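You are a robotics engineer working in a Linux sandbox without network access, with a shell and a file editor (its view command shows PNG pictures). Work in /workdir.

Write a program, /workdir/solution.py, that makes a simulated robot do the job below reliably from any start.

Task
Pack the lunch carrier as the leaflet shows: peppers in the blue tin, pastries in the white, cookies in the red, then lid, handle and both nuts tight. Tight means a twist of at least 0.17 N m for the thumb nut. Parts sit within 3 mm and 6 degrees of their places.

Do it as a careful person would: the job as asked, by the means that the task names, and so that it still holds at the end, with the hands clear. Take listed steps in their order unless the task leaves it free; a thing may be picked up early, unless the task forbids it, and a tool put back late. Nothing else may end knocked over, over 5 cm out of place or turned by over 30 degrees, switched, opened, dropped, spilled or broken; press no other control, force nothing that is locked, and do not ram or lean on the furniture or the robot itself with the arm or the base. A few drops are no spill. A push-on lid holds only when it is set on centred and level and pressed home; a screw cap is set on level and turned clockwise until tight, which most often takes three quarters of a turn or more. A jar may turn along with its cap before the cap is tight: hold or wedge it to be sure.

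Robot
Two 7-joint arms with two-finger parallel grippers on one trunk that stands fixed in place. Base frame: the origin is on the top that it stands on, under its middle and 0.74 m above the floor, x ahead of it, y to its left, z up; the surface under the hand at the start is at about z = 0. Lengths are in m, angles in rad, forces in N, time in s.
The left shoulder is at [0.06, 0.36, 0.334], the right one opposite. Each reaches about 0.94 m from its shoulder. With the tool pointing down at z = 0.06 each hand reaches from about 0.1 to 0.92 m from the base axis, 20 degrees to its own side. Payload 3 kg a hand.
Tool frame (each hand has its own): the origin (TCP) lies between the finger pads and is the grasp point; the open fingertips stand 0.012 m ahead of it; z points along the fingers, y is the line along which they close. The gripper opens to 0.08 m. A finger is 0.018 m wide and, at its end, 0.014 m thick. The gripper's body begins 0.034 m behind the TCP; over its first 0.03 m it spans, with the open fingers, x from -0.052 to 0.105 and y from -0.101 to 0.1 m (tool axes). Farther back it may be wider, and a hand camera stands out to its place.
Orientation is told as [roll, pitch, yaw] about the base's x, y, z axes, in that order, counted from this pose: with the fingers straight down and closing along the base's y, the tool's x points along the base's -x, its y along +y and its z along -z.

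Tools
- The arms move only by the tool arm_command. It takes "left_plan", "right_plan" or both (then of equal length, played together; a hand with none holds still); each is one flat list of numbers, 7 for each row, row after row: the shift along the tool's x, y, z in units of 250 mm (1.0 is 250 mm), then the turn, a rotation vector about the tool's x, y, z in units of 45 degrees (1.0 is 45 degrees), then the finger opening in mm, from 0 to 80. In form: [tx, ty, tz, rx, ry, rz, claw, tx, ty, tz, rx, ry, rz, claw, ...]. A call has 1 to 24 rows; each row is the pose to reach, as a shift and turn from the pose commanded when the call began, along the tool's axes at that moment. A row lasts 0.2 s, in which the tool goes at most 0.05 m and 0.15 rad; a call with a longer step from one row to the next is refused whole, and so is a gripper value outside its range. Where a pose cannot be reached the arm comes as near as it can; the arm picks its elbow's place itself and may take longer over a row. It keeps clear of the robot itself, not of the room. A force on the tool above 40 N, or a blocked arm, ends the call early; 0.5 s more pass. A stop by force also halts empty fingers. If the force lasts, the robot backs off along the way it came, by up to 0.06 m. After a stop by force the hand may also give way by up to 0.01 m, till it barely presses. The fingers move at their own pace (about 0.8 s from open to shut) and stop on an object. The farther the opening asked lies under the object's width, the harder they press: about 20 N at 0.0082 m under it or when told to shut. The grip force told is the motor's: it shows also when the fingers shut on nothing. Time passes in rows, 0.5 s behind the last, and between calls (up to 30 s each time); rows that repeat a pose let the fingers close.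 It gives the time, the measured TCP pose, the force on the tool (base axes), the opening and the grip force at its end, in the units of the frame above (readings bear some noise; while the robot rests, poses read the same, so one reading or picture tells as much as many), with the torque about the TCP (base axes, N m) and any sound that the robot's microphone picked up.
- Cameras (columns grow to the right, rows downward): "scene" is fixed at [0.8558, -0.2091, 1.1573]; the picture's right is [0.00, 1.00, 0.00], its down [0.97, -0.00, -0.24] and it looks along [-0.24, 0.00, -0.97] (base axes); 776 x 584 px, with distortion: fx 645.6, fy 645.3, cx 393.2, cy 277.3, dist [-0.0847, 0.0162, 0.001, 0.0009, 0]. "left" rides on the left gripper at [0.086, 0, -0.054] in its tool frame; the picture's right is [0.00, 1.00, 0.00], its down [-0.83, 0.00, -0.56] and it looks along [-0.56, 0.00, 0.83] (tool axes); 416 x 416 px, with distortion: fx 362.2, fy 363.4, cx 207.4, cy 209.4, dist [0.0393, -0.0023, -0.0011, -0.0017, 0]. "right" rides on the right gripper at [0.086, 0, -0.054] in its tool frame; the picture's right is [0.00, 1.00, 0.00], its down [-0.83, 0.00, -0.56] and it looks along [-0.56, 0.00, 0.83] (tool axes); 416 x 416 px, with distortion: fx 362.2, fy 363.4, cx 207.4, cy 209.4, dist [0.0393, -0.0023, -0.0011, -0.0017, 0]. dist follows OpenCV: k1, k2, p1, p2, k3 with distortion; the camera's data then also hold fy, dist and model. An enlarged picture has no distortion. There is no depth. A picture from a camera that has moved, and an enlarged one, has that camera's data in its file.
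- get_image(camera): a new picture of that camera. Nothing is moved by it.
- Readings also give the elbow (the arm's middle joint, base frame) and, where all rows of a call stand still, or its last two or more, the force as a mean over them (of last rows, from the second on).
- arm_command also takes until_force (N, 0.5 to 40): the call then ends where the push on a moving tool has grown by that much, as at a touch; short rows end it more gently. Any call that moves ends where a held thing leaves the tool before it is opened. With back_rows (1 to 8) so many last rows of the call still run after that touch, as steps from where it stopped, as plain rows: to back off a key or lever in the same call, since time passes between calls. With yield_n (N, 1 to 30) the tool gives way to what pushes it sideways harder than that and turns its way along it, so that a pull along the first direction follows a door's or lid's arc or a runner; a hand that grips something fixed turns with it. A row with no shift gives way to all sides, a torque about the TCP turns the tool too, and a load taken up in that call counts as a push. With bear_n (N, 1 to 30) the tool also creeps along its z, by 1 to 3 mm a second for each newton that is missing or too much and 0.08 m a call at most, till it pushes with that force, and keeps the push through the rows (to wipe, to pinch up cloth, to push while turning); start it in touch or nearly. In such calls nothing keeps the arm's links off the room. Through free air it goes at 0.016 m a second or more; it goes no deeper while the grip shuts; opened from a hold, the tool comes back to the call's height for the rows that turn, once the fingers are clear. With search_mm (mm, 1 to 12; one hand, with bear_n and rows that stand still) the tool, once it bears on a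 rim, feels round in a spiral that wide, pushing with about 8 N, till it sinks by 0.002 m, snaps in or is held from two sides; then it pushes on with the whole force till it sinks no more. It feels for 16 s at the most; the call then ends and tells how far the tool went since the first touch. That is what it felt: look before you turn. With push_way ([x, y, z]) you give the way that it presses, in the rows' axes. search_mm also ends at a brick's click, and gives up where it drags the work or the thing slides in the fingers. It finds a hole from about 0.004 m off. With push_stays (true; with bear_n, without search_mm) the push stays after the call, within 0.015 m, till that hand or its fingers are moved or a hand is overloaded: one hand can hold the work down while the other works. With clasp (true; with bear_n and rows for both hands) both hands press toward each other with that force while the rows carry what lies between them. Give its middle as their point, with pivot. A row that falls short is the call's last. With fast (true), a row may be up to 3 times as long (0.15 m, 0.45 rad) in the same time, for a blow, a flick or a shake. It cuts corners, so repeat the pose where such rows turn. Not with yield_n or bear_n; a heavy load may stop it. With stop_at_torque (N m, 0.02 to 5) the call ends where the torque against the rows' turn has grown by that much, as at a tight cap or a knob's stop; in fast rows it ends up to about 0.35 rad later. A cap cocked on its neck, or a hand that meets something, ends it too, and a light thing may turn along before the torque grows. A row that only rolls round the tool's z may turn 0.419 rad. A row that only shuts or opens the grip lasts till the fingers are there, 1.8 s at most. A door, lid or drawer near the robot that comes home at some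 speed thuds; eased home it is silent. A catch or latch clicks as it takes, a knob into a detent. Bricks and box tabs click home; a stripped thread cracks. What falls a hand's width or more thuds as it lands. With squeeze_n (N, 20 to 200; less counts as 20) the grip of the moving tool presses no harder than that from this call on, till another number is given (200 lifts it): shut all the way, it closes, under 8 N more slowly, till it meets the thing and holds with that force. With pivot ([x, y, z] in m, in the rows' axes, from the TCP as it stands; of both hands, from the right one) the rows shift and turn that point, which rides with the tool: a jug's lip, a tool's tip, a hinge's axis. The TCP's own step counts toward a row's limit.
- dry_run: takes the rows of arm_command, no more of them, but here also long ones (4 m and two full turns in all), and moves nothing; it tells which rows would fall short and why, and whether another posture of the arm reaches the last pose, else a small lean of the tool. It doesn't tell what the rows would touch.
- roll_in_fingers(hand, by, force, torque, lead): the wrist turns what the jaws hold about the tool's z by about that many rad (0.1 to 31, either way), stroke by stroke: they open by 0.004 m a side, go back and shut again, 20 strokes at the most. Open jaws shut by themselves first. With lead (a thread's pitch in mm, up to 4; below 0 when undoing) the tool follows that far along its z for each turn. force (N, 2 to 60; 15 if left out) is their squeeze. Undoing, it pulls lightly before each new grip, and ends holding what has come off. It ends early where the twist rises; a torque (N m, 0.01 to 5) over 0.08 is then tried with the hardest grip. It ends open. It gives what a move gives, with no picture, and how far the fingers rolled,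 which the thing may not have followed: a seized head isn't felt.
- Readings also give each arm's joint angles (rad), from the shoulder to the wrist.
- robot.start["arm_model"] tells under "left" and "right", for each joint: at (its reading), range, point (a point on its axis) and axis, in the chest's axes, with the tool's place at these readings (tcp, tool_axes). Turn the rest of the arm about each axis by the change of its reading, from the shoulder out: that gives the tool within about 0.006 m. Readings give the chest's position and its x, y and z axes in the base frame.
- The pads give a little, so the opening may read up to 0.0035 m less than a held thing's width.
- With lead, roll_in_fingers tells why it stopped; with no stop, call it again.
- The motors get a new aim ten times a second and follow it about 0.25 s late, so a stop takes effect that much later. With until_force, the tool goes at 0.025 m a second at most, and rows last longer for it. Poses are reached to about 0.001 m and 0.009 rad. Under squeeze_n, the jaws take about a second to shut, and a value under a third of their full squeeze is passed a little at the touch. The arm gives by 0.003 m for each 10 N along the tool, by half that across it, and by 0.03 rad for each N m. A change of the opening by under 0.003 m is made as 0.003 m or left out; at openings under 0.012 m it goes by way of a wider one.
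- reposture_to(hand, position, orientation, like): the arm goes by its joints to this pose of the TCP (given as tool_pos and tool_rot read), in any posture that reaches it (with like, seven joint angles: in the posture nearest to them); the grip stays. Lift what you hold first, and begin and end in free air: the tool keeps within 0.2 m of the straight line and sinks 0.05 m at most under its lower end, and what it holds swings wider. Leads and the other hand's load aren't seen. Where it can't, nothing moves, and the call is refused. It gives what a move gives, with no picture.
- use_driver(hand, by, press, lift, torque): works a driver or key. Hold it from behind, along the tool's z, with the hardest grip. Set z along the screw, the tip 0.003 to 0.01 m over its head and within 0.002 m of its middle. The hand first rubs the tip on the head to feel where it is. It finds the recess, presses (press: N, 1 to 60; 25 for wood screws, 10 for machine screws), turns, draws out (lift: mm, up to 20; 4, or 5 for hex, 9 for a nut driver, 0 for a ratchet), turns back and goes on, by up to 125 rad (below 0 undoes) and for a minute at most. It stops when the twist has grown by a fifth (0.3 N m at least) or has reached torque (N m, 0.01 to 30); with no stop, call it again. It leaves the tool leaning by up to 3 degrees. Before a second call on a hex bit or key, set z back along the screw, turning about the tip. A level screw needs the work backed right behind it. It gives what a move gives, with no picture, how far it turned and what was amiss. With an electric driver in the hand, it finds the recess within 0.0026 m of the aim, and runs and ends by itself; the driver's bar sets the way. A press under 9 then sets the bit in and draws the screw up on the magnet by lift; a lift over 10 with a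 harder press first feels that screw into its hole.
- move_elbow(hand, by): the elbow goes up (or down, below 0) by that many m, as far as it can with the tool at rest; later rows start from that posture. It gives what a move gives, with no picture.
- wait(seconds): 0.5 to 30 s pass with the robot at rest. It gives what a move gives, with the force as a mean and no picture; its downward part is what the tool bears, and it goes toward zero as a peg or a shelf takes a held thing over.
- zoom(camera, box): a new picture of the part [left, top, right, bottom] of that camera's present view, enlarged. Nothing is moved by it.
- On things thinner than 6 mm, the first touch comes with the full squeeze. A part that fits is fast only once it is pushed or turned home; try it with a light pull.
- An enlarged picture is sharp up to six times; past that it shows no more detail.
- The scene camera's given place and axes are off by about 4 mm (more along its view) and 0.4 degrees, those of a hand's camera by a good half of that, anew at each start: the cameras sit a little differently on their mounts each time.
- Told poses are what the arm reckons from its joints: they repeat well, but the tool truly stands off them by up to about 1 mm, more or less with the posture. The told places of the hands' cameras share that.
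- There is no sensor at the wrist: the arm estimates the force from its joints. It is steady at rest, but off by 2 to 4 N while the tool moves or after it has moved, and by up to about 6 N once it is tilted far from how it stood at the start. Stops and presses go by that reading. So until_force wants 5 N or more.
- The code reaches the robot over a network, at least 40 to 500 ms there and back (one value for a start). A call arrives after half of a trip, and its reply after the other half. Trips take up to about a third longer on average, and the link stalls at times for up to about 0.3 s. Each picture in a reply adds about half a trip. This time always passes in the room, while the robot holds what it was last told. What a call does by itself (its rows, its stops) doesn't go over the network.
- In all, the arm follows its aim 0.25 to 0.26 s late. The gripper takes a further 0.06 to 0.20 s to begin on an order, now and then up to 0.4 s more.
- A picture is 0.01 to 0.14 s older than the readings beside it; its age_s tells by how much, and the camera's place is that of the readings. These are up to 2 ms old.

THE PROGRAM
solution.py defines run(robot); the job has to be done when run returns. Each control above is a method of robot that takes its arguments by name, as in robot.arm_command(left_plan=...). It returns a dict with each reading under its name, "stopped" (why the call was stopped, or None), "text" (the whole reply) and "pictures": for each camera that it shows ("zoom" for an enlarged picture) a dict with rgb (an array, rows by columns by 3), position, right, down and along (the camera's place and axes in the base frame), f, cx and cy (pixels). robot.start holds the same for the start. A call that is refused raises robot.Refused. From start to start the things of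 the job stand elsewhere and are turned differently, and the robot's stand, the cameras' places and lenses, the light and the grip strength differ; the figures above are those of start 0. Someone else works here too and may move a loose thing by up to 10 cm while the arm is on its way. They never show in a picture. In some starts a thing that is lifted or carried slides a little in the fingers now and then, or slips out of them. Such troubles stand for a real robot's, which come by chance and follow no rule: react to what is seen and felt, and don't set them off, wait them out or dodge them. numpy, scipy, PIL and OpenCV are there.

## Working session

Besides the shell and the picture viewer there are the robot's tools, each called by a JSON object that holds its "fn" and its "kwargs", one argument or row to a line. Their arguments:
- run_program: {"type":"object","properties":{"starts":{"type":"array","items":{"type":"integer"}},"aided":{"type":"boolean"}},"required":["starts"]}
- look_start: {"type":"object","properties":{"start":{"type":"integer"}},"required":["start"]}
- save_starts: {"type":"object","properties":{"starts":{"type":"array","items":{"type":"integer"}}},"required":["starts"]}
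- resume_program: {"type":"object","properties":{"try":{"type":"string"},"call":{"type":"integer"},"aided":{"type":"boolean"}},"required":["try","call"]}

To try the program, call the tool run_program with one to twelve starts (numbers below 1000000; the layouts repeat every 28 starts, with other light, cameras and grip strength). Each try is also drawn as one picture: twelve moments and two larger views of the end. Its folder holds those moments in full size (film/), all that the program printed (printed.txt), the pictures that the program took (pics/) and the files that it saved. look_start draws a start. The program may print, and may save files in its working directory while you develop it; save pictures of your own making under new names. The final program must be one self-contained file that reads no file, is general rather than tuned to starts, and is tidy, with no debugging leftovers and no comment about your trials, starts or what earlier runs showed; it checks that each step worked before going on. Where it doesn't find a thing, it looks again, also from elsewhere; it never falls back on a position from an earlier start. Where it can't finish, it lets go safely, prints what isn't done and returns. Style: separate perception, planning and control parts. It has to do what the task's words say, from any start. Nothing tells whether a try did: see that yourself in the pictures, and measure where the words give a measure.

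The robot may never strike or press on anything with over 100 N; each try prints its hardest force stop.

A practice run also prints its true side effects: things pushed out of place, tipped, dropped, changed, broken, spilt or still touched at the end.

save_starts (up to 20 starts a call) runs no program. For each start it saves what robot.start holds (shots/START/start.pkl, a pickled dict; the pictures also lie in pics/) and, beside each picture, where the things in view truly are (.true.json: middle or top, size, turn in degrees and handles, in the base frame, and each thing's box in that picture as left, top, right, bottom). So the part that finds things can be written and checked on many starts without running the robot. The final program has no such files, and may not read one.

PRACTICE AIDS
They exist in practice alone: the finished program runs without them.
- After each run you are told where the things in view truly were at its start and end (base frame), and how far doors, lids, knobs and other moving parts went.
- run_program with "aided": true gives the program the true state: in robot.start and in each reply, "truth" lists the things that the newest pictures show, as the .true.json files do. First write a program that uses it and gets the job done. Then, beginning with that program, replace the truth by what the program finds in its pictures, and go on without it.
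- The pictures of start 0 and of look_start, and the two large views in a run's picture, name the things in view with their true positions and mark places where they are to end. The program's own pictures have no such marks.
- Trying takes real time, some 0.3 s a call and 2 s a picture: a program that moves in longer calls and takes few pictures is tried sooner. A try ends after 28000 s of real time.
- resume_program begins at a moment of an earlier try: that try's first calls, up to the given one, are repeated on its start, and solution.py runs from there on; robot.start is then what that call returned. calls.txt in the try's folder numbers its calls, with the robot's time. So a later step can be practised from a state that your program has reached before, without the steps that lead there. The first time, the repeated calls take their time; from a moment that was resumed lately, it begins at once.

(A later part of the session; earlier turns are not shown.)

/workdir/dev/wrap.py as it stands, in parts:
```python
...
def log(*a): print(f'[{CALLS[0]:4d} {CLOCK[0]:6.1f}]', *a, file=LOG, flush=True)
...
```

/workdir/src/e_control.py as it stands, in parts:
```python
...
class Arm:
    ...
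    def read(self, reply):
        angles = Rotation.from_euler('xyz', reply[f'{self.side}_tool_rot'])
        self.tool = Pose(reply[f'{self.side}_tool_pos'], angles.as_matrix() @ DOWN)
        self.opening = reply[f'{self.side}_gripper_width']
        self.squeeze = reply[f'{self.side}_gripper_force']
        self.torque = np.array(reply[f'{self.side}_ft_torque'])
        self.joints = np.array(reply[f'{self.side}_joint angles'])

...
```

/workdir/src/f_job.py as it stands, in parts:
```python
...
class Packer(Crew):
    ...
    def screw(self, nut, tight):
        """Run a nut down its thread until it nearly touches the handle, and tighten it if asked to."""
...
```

```bash
cd /workdir; python3 - <<'EOF'
import pickle, numpy as np
np.set_printoptions(precision=3, suppress=True, linewidth=200)
S = pickle.load(open('shots/10/start.pkl', 'rb'))
for side in ('left', 'right'):
    m = S['arm_model'][side]
    for k, v in m.items(): print(side, k, np.array(v).tolist())
import ast, re
for s in (10, 0):
    print('== start', s)
    L = open(f'runs/022_start{s}/joints.txt').read().splitlines()
    marks = {int(m.group(1)): m.group(2) for l in open(f'runs/022_start{s}/log.txt') for m in [re.match(r'\[ *(\d+) .*?\] (===== .*|screw.*)', l)] if m}
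    for l in L:
        n = int(l.split()[0]); a, b = re.findall(r'\[.*?\]', l)
        hit = [k for k in marks if k <= n]
        for k in hit: print(n, marks.pop(k)[:18].ljust(18), np.array(ast.literal_eval(a)).round(2), np.array(ast.literal_eval(b)).round(2))
EOF
```

```text
left at [0.02793, -0.27297, 0.15254, 2.53858, 0.05201, 0.87441, 0.14067]
left range [[-2.86234, 2.86234], [-1.72788, 1.72788], [-2.86234, 2.86234], [0.10472, 3.03687], [-2.86234, 2.86234], [-0.57596, 3.12414], [-3.64774, 2.07694]]
left point [[0.06, 0.36, 0.0], [0.06, 0.36, 0.0], [-0.0252, 0.3624, 0.3043], [0.053, 0.3477, 0.3263], [0.3962, 0.2946, 0.1429], [0.3962, 0.2946, 0.1429], [0.4833, 0.2824, 0.0359]]
left axis [[0.0, 0.0, -1.0], [0.0279, 0.9996, 0.0], [0.2696, -0.0075, -0.963], [0.1738, 0.9839, 0.041], [-0.7591, 0.1074, 0.642], [0.141, 0.99, 0.0011], [0.0007, -0.0012, 1.0]]
left slides [False, False, False, False, False, False, False]
left tcp [0.4832, 0.2825, -0.0641]
left tool_axes [[-1.0, 0.0008, 0.0007], [0.0008, 1.0, 0.0012], [-0.0007, 0.0012, -1.0]]
right at [0.30229, 0.3077, 0.07487, 1.74166, -0.02548, 1.09275, 0.38293]
right range [[-2.86234, 2.86234], [-1.72788, 1.72788], [-2.86234, 2.86234], [0.10472, 3.03687], [-2.86234, 2.86234], [-0.57596, 3.12414], [-3.64774, 2.07694]]
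right point [[0.06, -0.36, 0.0], [0.06, -0.36, 0.0], [0.1514, -0.3315, 0.3012], [0.2244, -0.3023, 0.2763], [0.5763, -0.1618, 0.173], [0.5763, -0.1618, 0.173], [0.6579, -0.1287, 0.066]]
right axis [[0.0, 0.0, 1.0], [-0.2976, 0.9547, 0.0], [0.2892, 0.0902, 0.953], [-0.3649, 0.9308, 0.0227], [0.8229, 0.3338, -0.4597], [-0.3759, 0.9267, 0.0], [0.0003, 0.0002, -1.0]]
right slides [False, False, False, False, False, False, False]
right tcp [0.6579, -0.1287, -0.034]
right tool_axes [[-1.0, -0.0024, -0.0003], [-0.0024, 1.0, 0.0002], [0.0003, 0.0002, -1.0]]
== start 10
25 ===== 1 blue tin ( [-0.22 -0.33 -0.1   2.37 -0.03  1.11 -0.3 ] [ 0.39  0.49 -0.28  1.96  0.2   0.71 -0.8 ]
43 ===== 2 pepper (22 [ 0.5  -0.91  0.08  2.88  0.38  0.8  -0.69] [ 0.24  0.11 -0.28  1.85  0.41  1.46 -2.24]
61 ===== 3 pepper (-2 [ 0.26  0.27  0.57  2.09 -0.44  0.94 -1.  ] [ 0.03 -1.11 -0.06  2.93  0.37  1.11 -1.18]
79 ===== 4 pepper (-2 [ 0.25  0.48  0.62  1.85 -0.61  0.94 -1.43] [ 0.34  0.11 -0.39  1.84  0.41  1.46 -2.25]
100 ===== 5 pepper (22 [-0.12  0.56  0.23  1.96 -0.42  0.82 -0.64] [ 0.33  0.11 -0.39  1.84  0.41  1.46 -2.25]
115 ===== 6 white tin  [ 0.36 -0.92  0.22  2.86  0.53  0.85 -0.81] [ 0.33  0.11 -0.38  1.84  0.41  1.46 -2.25]
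136 ===== 7 pastry (27 [ 0.38 -0.92  0.2   2.87  0.51  0.84 -0.8 ] [ 0.49  0.13 -0.55  1.84  0.44  1.47 -2.27]
155 ===== 8 pastry (-2 [-0.27 -0.33 -0.04  2.37 -0.02  1.11 -0.3 ] [ 0.48  0.12 -0.54  1.84  0.43  1.47 -2.26]
175 ===== 9 red tin (0 [ 0.47 -0.91  0.11  2.87  0.41  0.81 -0.72] [ 0.86 -0.18 -0.95  2.94 -0.45  0.34  0.57]
193 ===== 10 cookie (2 [ 0.48 -0.91  0.1   2.88  0.4   0.8  -0.71] [ 1.07  0.26 -1.21  1.83  0.58  1.54 -2.37]
211 ===== 11 cookie (- [ 0.46  0.27  0.43  2.06 -0.39  0.94 -0.97] [ 0.37 -1.18 -0.37  2.94 -0.    1.06 -0.87]
229 ===== 12 cookie (- [ 0.5   0.41  0.39  1.89 -0.47  0.89 -1.45] [ 1.07  0.29 -1.23  1.82  0.61  1.57 -2.4 ]
249 ===== 13 cookie (2 [-0.06  0.28 -0.    2.56 -0.36  0.31 -1.29] [ 1.07  0.29 -1.22  1.82  0.6   1.56 -2.39]
264 ===== 14 lid (0, 0 [ 0.54 -0.9   0.04  2.88  0.33  0.78 -0.66] [ 1.06  0.28 -1.22  1.82  0.6   1.56 -2.39]
285 ===== 15 handle (0 [ 0.56 -0.9   0.04  2.88  0.32  0.78 -0.64] [ 0.6  -1.28 -0.57  2.93 -0.28  1.08 -0.64]
308 ===== 16 nut (-70. [ 0.32  0.13 -0.31  2.84  0.2   0.19 -0.7 ] [ 0.57 -1.26 -0.55  2.92 -0.25  1.09 -0.68]
377 ===== 17 nut (70.0 [ 2.05 -0.5  -2.1   2.12 -0.63  0.9  -0.49] [ 0.79 -0.09 -0.31  2.5  -0.05  0.73  2.08]
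407 screw nut          [ 2.58 -0.78 -1.73  2.13 -0.91  1.09 -0.24] [ 0.82 -1.44 -0.73  2.91 -0.55  1.21 -0.41]
458 screw nut          [ 2.55 -0.92 -1.64  2.11 -1.02  1.21 -1.14] [ 0.82 -1.44 -0.73  2.91 -0.55  1.21 -0.41]
521 screw nut          [ 2.18 -1.07 -1.44  1.8  -0.62  1.43 -1.26] [ 2.44  0.21 -1.95  2.49  0.29  0.75 -0.33]
== start 0
35 ===== 1 blue tin ( [-0.18 -0.1   0.19  1.95  0.02  1.88  0.01] [ 0.08  0.3  -0.07  2.26  0.04  0.59 -0.1 ]
53 ===== 2 pepper (22 [ 0.44 -0.66  0.39  2.7   0.56  0.69 -0.62] [ 0.25 -1.17 -0.6   2.85 -0.15  1.17 -1.08]
71 ===== 3 pepper (-2 [ 0.68  0.52  0.23  1.64 -0.1   1.22  0.16] [ 1.77 -0.5  -1.76  1.78 -0.1   1.49 -2.04]
89 ===== 4 pepper (-2 [-0.06 -0.34 -0.24  2.36 -0.09  1.12 -0.24] [ 1.77 -0.51 -1.76  1.78 -0.1   1.49 -2.03]
176 ===== 5 pepper (22 [ 0.74 -0.01 -0.68  2.49 -0.11  0.7  -0.86] [ 0.05  0.16 -0.28  1.77  0.36  1.54 -2.4 ]
210 ===== 6 white tin  [ 0.58  0.25 -0.21  1.69  0.52  1.31 -1.87] [-0.24 -0.98 -0.18  2.83  0.31  1.22 -1.48]
231 ===== 7 pastry (27 [ 0.67  0.26 -0.3   1.68  0.54  1.32 -1.89] [-0.21  0.15 -0.    1.78  0.33  1.53 -2.37]
252 ===== 8 pastry (-2 [ 1.1   0.15 -0.71  2.77  0.22  0.38 -0.35] [-0.2   0.15 -0.    1.78  0.33  1.53 -2.37]
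267 ===== 9 red tin (0 [ 1.21 -0.68 -0.39  2.73 -0.27  0.61 -0.02] [-0.2   0.15 -0.    1.78  0.33  1.53 -2.37]
288 ===== 10 cookie (2 [ 1.18 -0.66 -0.37  2.73 -0.23  0.6  -0.05] [-0.2   0.15 -0.01  1.77  0.33  1.53 -2.38]
308 ===== 11 cookie (- [ 1.37  0.5  -0.67  2.35  0.88  0.43 -1.08] [-0.2   0.15 -0.01  1.77  0.33  1.53 -2.37]
325 ===== 12 cookie (- [ 1.36  0.55 -0.83  2.32  0.66  0.65 -0.78] [-0.2   0.15 -0.01  1.77  0.33  1.53 -2.37]
340 ===== 13 cookie (2 [ 1.56  0.63 -0.7   1.64  0.25  1.14 -1.02] [-0.43 -0.96 -0.02  2.82  0.45  1.27 -1.62]
358 ===== 14 lid (0, 0 [ 0.89  0.29 -0.56  1.67  0.61  1.36 -1.94] [-0.44 -0.96 -0.01  2.82  0.46  1.27 -1.62]
379 ===== 15 handle (0 [ 0.92  0.3  -0.61  1.66  0.62  1.37 -1.94] [-0.24 -0.99 -0.18  2.84  0.32  1.22 -1.5 ]
400 ===== 16 nut (-70. [ 1.16  0.55 -0.28  1.62  0.16  1.02 -2.05] [ 0.11  0.15 -0.35  1.78  0.37  1.54 -2.41]
424 ===== 17 nut (70.0 [ 0.93  0.29 -0.83  2.26  0.23  0.74 -1.08] [ 0.14  0.16 -0.38  1.77  0.38  1.55 -2.42]
453 screw nut          [ 0.91  0.62 -0.09  1.5   0.07  1.03 -2.08] [ 0.17  0.17 -0.41  1.77  0.39  1.55 -2.41]
498 screw nut          [ 0.76  0.61  0.08  1.5  -0.06  1.04 -2.98] [ 0.16  0.17 -0.41  1.77  0.39  1.55 -2.41]
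555 screw nut          [ 0.89  0.45  0.14  1.76 -0.08  0.94 -2.77] [ 0.16  0.17 -0.4   1.77  0.39  1.55 -2.41]
```

```bash
cd /workdir; ls; wc -l src/*.py dev/*.py
```

```text
dev
pics
runs
shots
solution.py
src
start0
v
   368 src/a_geometry.py
   216 src/b_fit.py
   294 src/c_find.py
   349 src/d_plan.py
   434 src/e_control.py
   208 src/f_job.py
    73 dev/base.py
    10 dev/build.py
    33 dev/cmp.py
    18 dev/e1.py
    22 dev/e2.py
    20 dev/e3.py
    36 dev/e4.py
    14 dev/e5.py
    10 dev/ed.py
    41 dev/lib.py
    61 dev/mock.py
    12 dev/mont.py
    52 dev/shape.py
     9 dev/t1.py
    23 dev/t10.py
    16 dev/t11.py
     8 dev/t12.py
    13 dev/t13.py
    29 dev/t2.py
   105 dev/t3.py
    22 dev/t4.py
    14 dev/t5.py
    25 dev/t6.py
     9 dev/t6b.py
    24 dev/t7.py
    23 dev/t8.py
    20 dev/t9.py
    11 dev/truth.py
   131 dev/wrap.py
   126 dev/x1.py
    94 dev/x2.py
    67 dev/x3.py
    56 dev/x4.py
    12 dev/x5.py
    22 dev/x6.py
    17 dev/x7.py
  3147 total
```

```bash
cd /workdir; cat src/a_geometry.py
```

```text
"""Pack the lunch carrier in the order that its leaflet shows.

The file has five parts: geometry (poses and the shapes of the parts and of the hand), perception
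(pictures to poses), planning (poses to grips), control (grips to arm commands) and the job itself.
Lengths are in metres and angles in radians; the tables of shapes are written in millimetres.
"""
import itertools
from dataclasses import dataclass
from functools import cached_property, lru_cache

import cv2
import numpy as np
from scipy.linalg import block_diag
from scipy.spatial import ConvexHull
from scipy.spatial.transform import Rotation

# ======================================================================================================
# Geometry
# ======================================================================================================

MM = 0.001
DEG = np.pi / 180
X, Y, Z = np.eye(3)
DOWN = np.diag([-1.0, 1.0, -1.0])  # the tool's axes with the fingers straight down


def turn(axis, angle=1.0):
    return Rotation.from_rotvec(np.asarray(axis, float) * angle).as_matrix()


def turn_vector(rotation):
    return Rotation.from_matrix(rotation).as_rotvec()


def unit(vector):
    return vector / np.maximum(np.linalg.norm(vector, axis=-1, keepdims=True), 1e-12)


def wrap(angle, period=2 * np.pi):
    return (angle + period / 2) % period - period / 2


def angle_between(a, b):
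    return float(np.arccos(np.clip(unit(a) @ unit(b), -1, 1)))


def shortest_turn(a, b):
    """The rotation that takes direction a to direction b."""
    axis = np.cross(a, b)
    return turn(unit(axis) if np.linalg.norm(axis) > 1e-9 else X, angle_between(a, b))


class Pose:
    """A rigid placement: position p and rotation R."""

    def __init__(self, p=(0.0, 0.0, 0.0), R=None):
        self.p = np.array(p, float)
        self.R = np.eye(3) if R is None else np.array(R, float)

    def __matmul__(self, other):
        return Pose(self.p + self.R @ other.p, self.R @ other.R)

    def __call__(self, points):
        return np.asarray(points) @ self.R.T + self.p

    def inverse(self):
        return Pose(-self.R.T @ self.p, self.R.T)

    def shifted(self, shift):
        return Pose(self.p + shift, self.R)

    def raised(self, height):
        return self.shifted(Z * height)

    def turned(self, rotation):
        return Pose(self.p, rotation @ self.R)

    def spun(self, angle):
        """Turned about its own z."""
        return Pose(self.p, self.R @ turn(Z, angle))

    def toward(self, other, share):
        swing = turn_vector(self.R.T @ other.R)
        return Pose(self.p + share * (other.p - self.p), self.R @ turn(swing, share))

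    def gap(self, other):
        """Distance and angle to another pose."""
        return np.linalg.norm(other.p - self.p), np.linalg.norm(turn_vector(self.R.T @ other.R))

    def levelled(self, z):
        """Standing flat at a height."""
        return Pose((*self.p[:2], z), turn(Z, self.yaw))

    @property
    def yaw(self):
        return float(np.arctan2(self.R[1, 0] - self.R[0, 1], self.R[0, 0] + self.R[1, 1]))

    @property
    def tilt(self):
        return angle_between(self.R[:, 2], Z)


def circle(radius, z, x=0.0, count=48):
    a = np.linspace(0, 2 * np.pi, count, endpoint=False)
    return np.c_[x + radius * np.cos(a), radius * np.sin(a), np.full(count, float(z))] * MM


class Solid:
    """A convex piece. With a floor it is a cup, open at its top: what lies inside is seen through the opening."""

    def __init__(self, points, coarse=None, floor=None, drawn=True, paint=None):
        self.points = np.asarray(points)
        planes = ConvexHull(self.points if coarse is None else coarse).equations
        self.planes = np.unique(planes.round(5), axis=0)
        self.middle = (self.points.min(0) + self.points.max(0)) / 2
        self.radius = np.linalg.norm(self.points - self.middle, axis=1).max()
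        self.floor, self.drawn, self.paint = floor, drawn, paint

    def distance(self, points):
        """A lower bound of each point's distance from the piece; negative inside."""
        return (points @ self.planes[:, :3].T + self.planes[:, 3]).max(1)

    @cached_property
    def skin(self):
        """Points all over the surface; of a cup, round the inside of its rim too and not over its opening."""
        spacing = 4 * MM if self.radius < 0.15 else 12 * MM
        spans = [np.linspace(a, b, int((b - a) / spacing) + 2) for a, b in zip(self.points.min(0), self.points.max(0))]
        grid = np.stack(np.meshgrid(*spans), -1).reshape(-1, 3)
        heights = grid @ self.planes[:, :3].T + self.planes[:, 3]
        depth = heights.max(1, keepdims=True)
        points = (grid - depth * self.planes[heights.argmax(1), :3])[np.abs(depth[:, 0]) < spacing / 2]
        points = np.vstack([points, self.points[::1 + len(self.points) // 100]])
        if self.floor is not None:
            rim = circle(TIN_INSIDE, self.points[:, 2].max() / MM, count=120)
            points = np.vstack([points[np.hypot(points[:, 0], points[:, 1]) > TIN_INSIDE * MM], rim])
        return points

    def hides(self, points, eye, margin):
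        """Which points are hidden from the eye by the piece, grown by the margin."""
        rays = unit(eye - points)
        near = np.linalg.norm(np.cross(self.middle - points, rays), axis=1) < self.radius + abs(margin)
        hidden = np.zeros(len(points), bool)
        if near.any():
            height = points[near] @ self.planes[:, :3].T + self.planes[:, 3] - margin
            rate = rays[near] @ self.planes[:, :3].T
            reach = -height / np.where(np.abs(rate) < 1e-9, 1e-9, rate)
            enter = np.where(rate < -1e-9, reach, 0.0).max(1)
            exits = np.where(rate >= -1e-9, reach, np.inf)
            leave = np.minimum(exits.min(1), np.linalg.norm(eye - points[near], axis=1))
            through = enter < leave
            if self.floor is not None:
                by_the_top = self.planes[exits.argmin(1), 2] > 0.99
                rim = points[near] + rays[near] * leave[:, None]
                in_opening = np.hypot(rim[:, 0], rim[:, 1]) < TIN_INSIDE * MM
                through &= ~(by_the_top & in_opening & (np.hypot(points[near, 0], points[near, 1]) < TIN_OUTSIDE * MM))
            hidden[near] = through
        return hidden


def lathe(profile, x=0.0, **options):
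    """A convex solid of revolution from (radius, z) pairs."""
    facets = 32 if max(r for r, _ in profile) > 40 else 16
    return Solid(np.vstack([circle(r, z, x, 64) for r, z in profile]),
                 np.vstack([circle(r, z, x, facets) for r, z in profile]), **options)


def corners(xs, ys, zs):
    return np.array(list(itertools.product(xs, ys, zs)), float) * MM


def ring(radius, z, x=0.0):
    """A round edge as points and their tangents."""
    points = circle(radius, z, x, int(np.clip(radius * 2.5, 16, 72)))
    return points, unit(np.roll(points, -1, 0) - np.roll(points, 1, 0))


def line(start, end, count):
    start, end = np.array(start) * MM, np.array(end) * MM
    shares = (np.arange(count)[:, None] + 0.5) / count
    return start + shares * (end - start), np.tile(unit(end - start), (count, 1))


@dataclass
class Shape:
    """What a part looks like: convex pieces, whose outlines show, and sharp edges."""
    solids: list
    edges: list
    centre: np.ndarray
    radius: float
    round: bool = True
    foot: float = 0.0  # the radius, in millimetres, of a base that is not drawn

    @cached_property
    def skin(self):
        return np.vstack([solid.skin for solid in self.solids])


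ROD_X, ROD_TOP = 70.0, 165.0
TIN_OUTSIDE, TIN_INSIDE, TIN_FOOT, TIN_FLOOR, DIVIDER_TOP = 57.0, 54.6, 6.0, 6.0, 15.0
TIN_HEIGHT = {'blue tin': 56.0, 'white tin': 44.0, 'red tin': 36.0}
LUG_TOP, LUG_BOTTOM = 10.0, 16.0  # below the tin's rim
MAT_TOP = 8.0
SIDES = (-1, 1)


def tin_shape(height, crossed, paint):
    solids = [lathe([(TIN_OUTSIDE, TIN_FOOT), (TIN_OUTSIDE, height - 0.2)], floor=TIN_FLOOR, paint=paint),
              Solid(corners((-1.4, 1.4), (-53, 53), (TIN_FLOOR, DIVIDER_TOP)), drawn=False)]
    if crossed:
        solids.append(Solid(corners((-53, 53), (-1.4, 1.4), (TIN_FLOOR, DIVIDER_TOP)), drawn=False))
    edges = [ring(TIN_OUTSIDE, height - 0.2)]
    for side in SIDES:
        solids.append(lathe([(9, height - LUG_BOTTOM), (9, height - LUG_TOP)], side * ROD_X))
        edges += [ring(radius, height - LUG_TOP, side * ROD_X) for radius in (3.8, 8.8)]
    return Shape(solids, edges, np.array([0, 0, height - 10]) * MM, 80 * MM, round=False, foot=53)


def frame_shape():
    solids = [lathe([(57, 0), (57, 9.3)], floor=4.3, paint='pale')]
    for side in SIDES:
        solids.append(Solid(corners((side * 56, side * 79.5), (-8.75, 8.75), (0, 4))))
        solids.append(lathe([(3, 8), (3, ROD_TOP - 1.5), (2, ROD_TOP)], side * ROD_X))
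    return Shape(solids, [ring(57, 9.3)], np.array([0, 0, 75]) * MM, 115 * MM, round=False)


def lid_shape():
    solids = [lathe([(57, 6.3), (57, 8.3), (40, 12.4), (12, 14.3)], paint='red'),
              lathe([(13, 17.3), (13, 25.8), (12.6, 26.3)], paint='steel')]
    return Shape(solids, [ring(12.8, 26.2)], np.array([0, 0, 12]) * MM, 58 * MM, foot=53)


def handle_shape():
    grip = np.vstack([circle(r, x, count=16) for r, x in ((6, -25.7), (7.75, -13), (7.75, 13), (6, 25.7))])
    solids = [Solid(corners((-63.5, 63.5), (-10, 10), (0, 3.8)), paint='steel'),
              Solid(grip @ turn(Y, np.pi / 2).T + Z * 36.2 * MM, paint='wood')]
    edges = []
    for side in SIDES:
        solids.append(lathe([(9, 0), (9, 3.8)], side * ROD_X))
        solids.append(lathe([(2, 4), (2, 32)], side * 34))
        edges.append(ring(3.7, 3.8, side * ROD_X))
    return Shape(solids, edges, np.array([0, 0, 14]) * MM, 80 * MM, round=False)


def round_shape(profiles, paints, edges=()):
    solids = [lathe(profile, paint=paint) for profile, paint in zip(profiles, paints)]
    top = max(z for profile in profiles for _, z in profile)
    radius = max(np.hypot(r, z - top / 2) for profile in profiles for r, z in profile)
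    return Shape(solids, [ring(r, z) for r, z in edges], Z * top / 2 * MM, radius * MM)


def mat_shape(depth, width):
    solid = Solid(corners((-depth / 2, depth / 2), (-width / 2, width / 2), (0, MAT_TOP)), paint='pale')
    return Shape([solid], [], solid.middle, solid.radius, round=False)


def leaflet_shape():
    """A tent card, with the origin at the middle of its front foot."""
    tent = Solid(np.vstack([corners((0, -226), (-215, 215), (0,)), corners((-113,), (-215, 215), (300,))]),
                 drawn=False, paint='paper')
    edges = [line((0, -215, 0), (0, 215, 0), 60)] + [line((0, 215 * side, 0), (-57, 215 * side, 150), 20) for side in SIDES]
    return Shape([tent], edges, np.array([-25, 0, 20]) * MM, tent.radius, round=False)


SHAPES = {
    'frame': frame_shape(),
    'lid': lid_shape(),
    'handle': handle_shape(),
    'blue tin': tin_shape(TIN_HEIGHT['blue tin'], True, 'blue'),
    'white tin': tin_shape(TIN_HEIGHT['white tin'], False, 'pale'),
    'red tin': tin_shape(TIN_HEIGHT['red tin'], True, 'red'),
    'pepper': round_shape([[(11, 0), (18.2, 6), (19.6, 27), (15.75, 37)], [(13.6, 37), (12, 40), (4, 41.4)]],
                          ['green', 'red']),
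    'pastry': round_shape([[(20.7, 0), (22.8, 2), (24.4, 6), (24.5, 17.5), (23.3, 19.8), (18, 21.2)]], ['baked']),
    'cookie': round_shape([[(14, 0), (17.8, 2.2), (19.85, 4.3), (19.85, 10.7), (16, 16), (6, 19.3)], [(4.5, 19), (4, 21), (1, 22)]],
                          ['baked', None]),
    'nut': round_shape([[(12.3, 0), (12.3, 12)]], ['brass'], [(12.2, 12), (3.2, 12)]),
    'food mat': mat_shape(300, 330),
    'tin mat': mat_shape(300, 370),
    'leaflet': leaflet_shape(),
}
FIXTURES = ('food mat', 'tin mat', 'leaflet')
FALLEN_TILT = {'pepper': 86 * DEG, 'nut': 90 * DEG, 'handle': 94 * DEG}  # how the parts that can fall over come to lie
PARTS = {'blue tin': 1, 'pepper': 4, 'white tin': 1, 'pastry': 2, 'red tin': 1, 'cookie': 4, 'lid': 1, 'handle': 1, 'nut': 2}


@dataclass(eq=False)
class Body:
    """A part at a pose."""
    kind: str
    pose: Pose
    quality: float = 0.0
    shape: Shape = None

    def __post_init__(self):
        self.shape = self.shape or SHAPES[self.kind]

    @property
    def centre(self):
        return self.pose(self.shape.centre)

    @property
    def skin(self):
        return self.pose(self.shape.skin)

    @property
    def fallen(self):
        return self.pose.tilt > 50 * DEG

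    def distance(self, points):
        local = self.pose.inverse()(np.atleast_2d(points))
        return np.min([solid.distance(local) for solid in self.shape.solids], axis=0)

    def at(self, pose):
        return Body(self.kind, pose, self.quality, self.shape)


# The hand in its tool frame: z along the fingers, y along their travel.
FINGER_TIP = 12 * MM
CAMERA_AT = np.array([86, 0, -54]) * MM
CAMERA_TILT = np.arctan2(0.563, 0.8264)
CAMERA = Pose(CAMERA_AT, turn(Y, -CAMERA_TILT) @ turn(Z, np.pi / 2))  # columns: right, down, along
FINGER = [Solid(corners((-9, 9), (0, 14.5), (12, -6))),
          Solid(np.vstack([corners((-9.5, 9.5), (4, 15.5), (-5,)), corners((-10.5, 10.5), (8, 22), (-16,)),
                           corners((-10.5, 10.5), (10, 27.5), (-26, -34))]))]
CAMERA_HOUSING = Solid(CAMERA(corners((-14, 14), (-14, 14), (-27, -1))))
HAND = [
    Solid(np.vstack([corners((-19, 19), (-102, 102), (-34,)), corners((-21, 21), (-102, 102), (-106,)),
                     corners((-32, 32), (-18, 18), (-92, -106))])),
    Solid(corners((-53, -28), (-17, 17), (-41, -78))),
    Solid(np.vstack([corners((28,), (-6, 6), (-85, -98)), corners((90,), (-6, 6), (-60, -73))])),
    lathe([(45, -106), (45, -165), (52, -190), (52, -290)]),
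    Solid(corners((-26, 26), (-102, 102), (-106, -148))),
    CAMERA_HOUSING,
]
WRIST_BACK, WRIST_OFFSET = 207 * MM, 88 * MM  # the forearm's end: behind the TCP, and off the tool's axis
UPPER_ARM, FOREARM = 0.327, 0.393
LINK_BALL = np.vstack([circle(55 * np.sin(a), -55 * np.cos(a), count=24) for a in np.linspace(0.1, np.pi / 2, 6)])


def elbow_between(shoulder, wrist):
    """Where the elbow is when it points up."""
    span = min(np.linalg.norm(wrist - shoulder), UPPER_ARM + FOREARM)
    along, way = (span ** 2 + UPPER_ARM ** 2 - FOREARM ** 2) / (2 * span), unit(wrist - shoulder)
    return shoulder + along * way + np.sqrt(max(UPPER_ARM ** 2 - along ** 2, 0)) * unit(Z - way[2] * way)


def link_skin(shoulder, tool):
    """Points on the underside of the wrist and the forearm. The more the hand leans, the lower they may hang."""
    axis, back = tool.R[:, 2], tool(-Z * WRIST_BACK)
    forearm = elbow_between(shoulder, back) - back
    offset = unit(forearm - forearm @ axis * axis)
    wrist, across = back + WRIST_OFFSET * offset, np.cross(axis, offset) * 32 * MM
    middles = np.vstack([wrist - across, wrist + across, np.linspace(wrist, elbow_between(shoulder, wrist), 8)])
    return (middles[:, None] + LINK_BALL).reshape(-1, 3) - Z * 40 * MM * np.linalg.norm(axis[:2])


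def hand_pieces(tool, opening):
    """The hand's convex pieces, each with its pose."""
    places = [tool @ Pose(side * opening / 2 * Y, np.diag([side, side, 1.0])) for side in SIDES]
    return list(itertools.product(FINGER, places)) + [(piece, tool) for piece in HAND]


@lru_cache(maxsize=32)
def hand_skin(opening):
    """Points all over the hand, in its tool frame."""
    return np.vstack([pose(piece.skin) for piece, pose in hand_pieces(Pose(), opening)])
```

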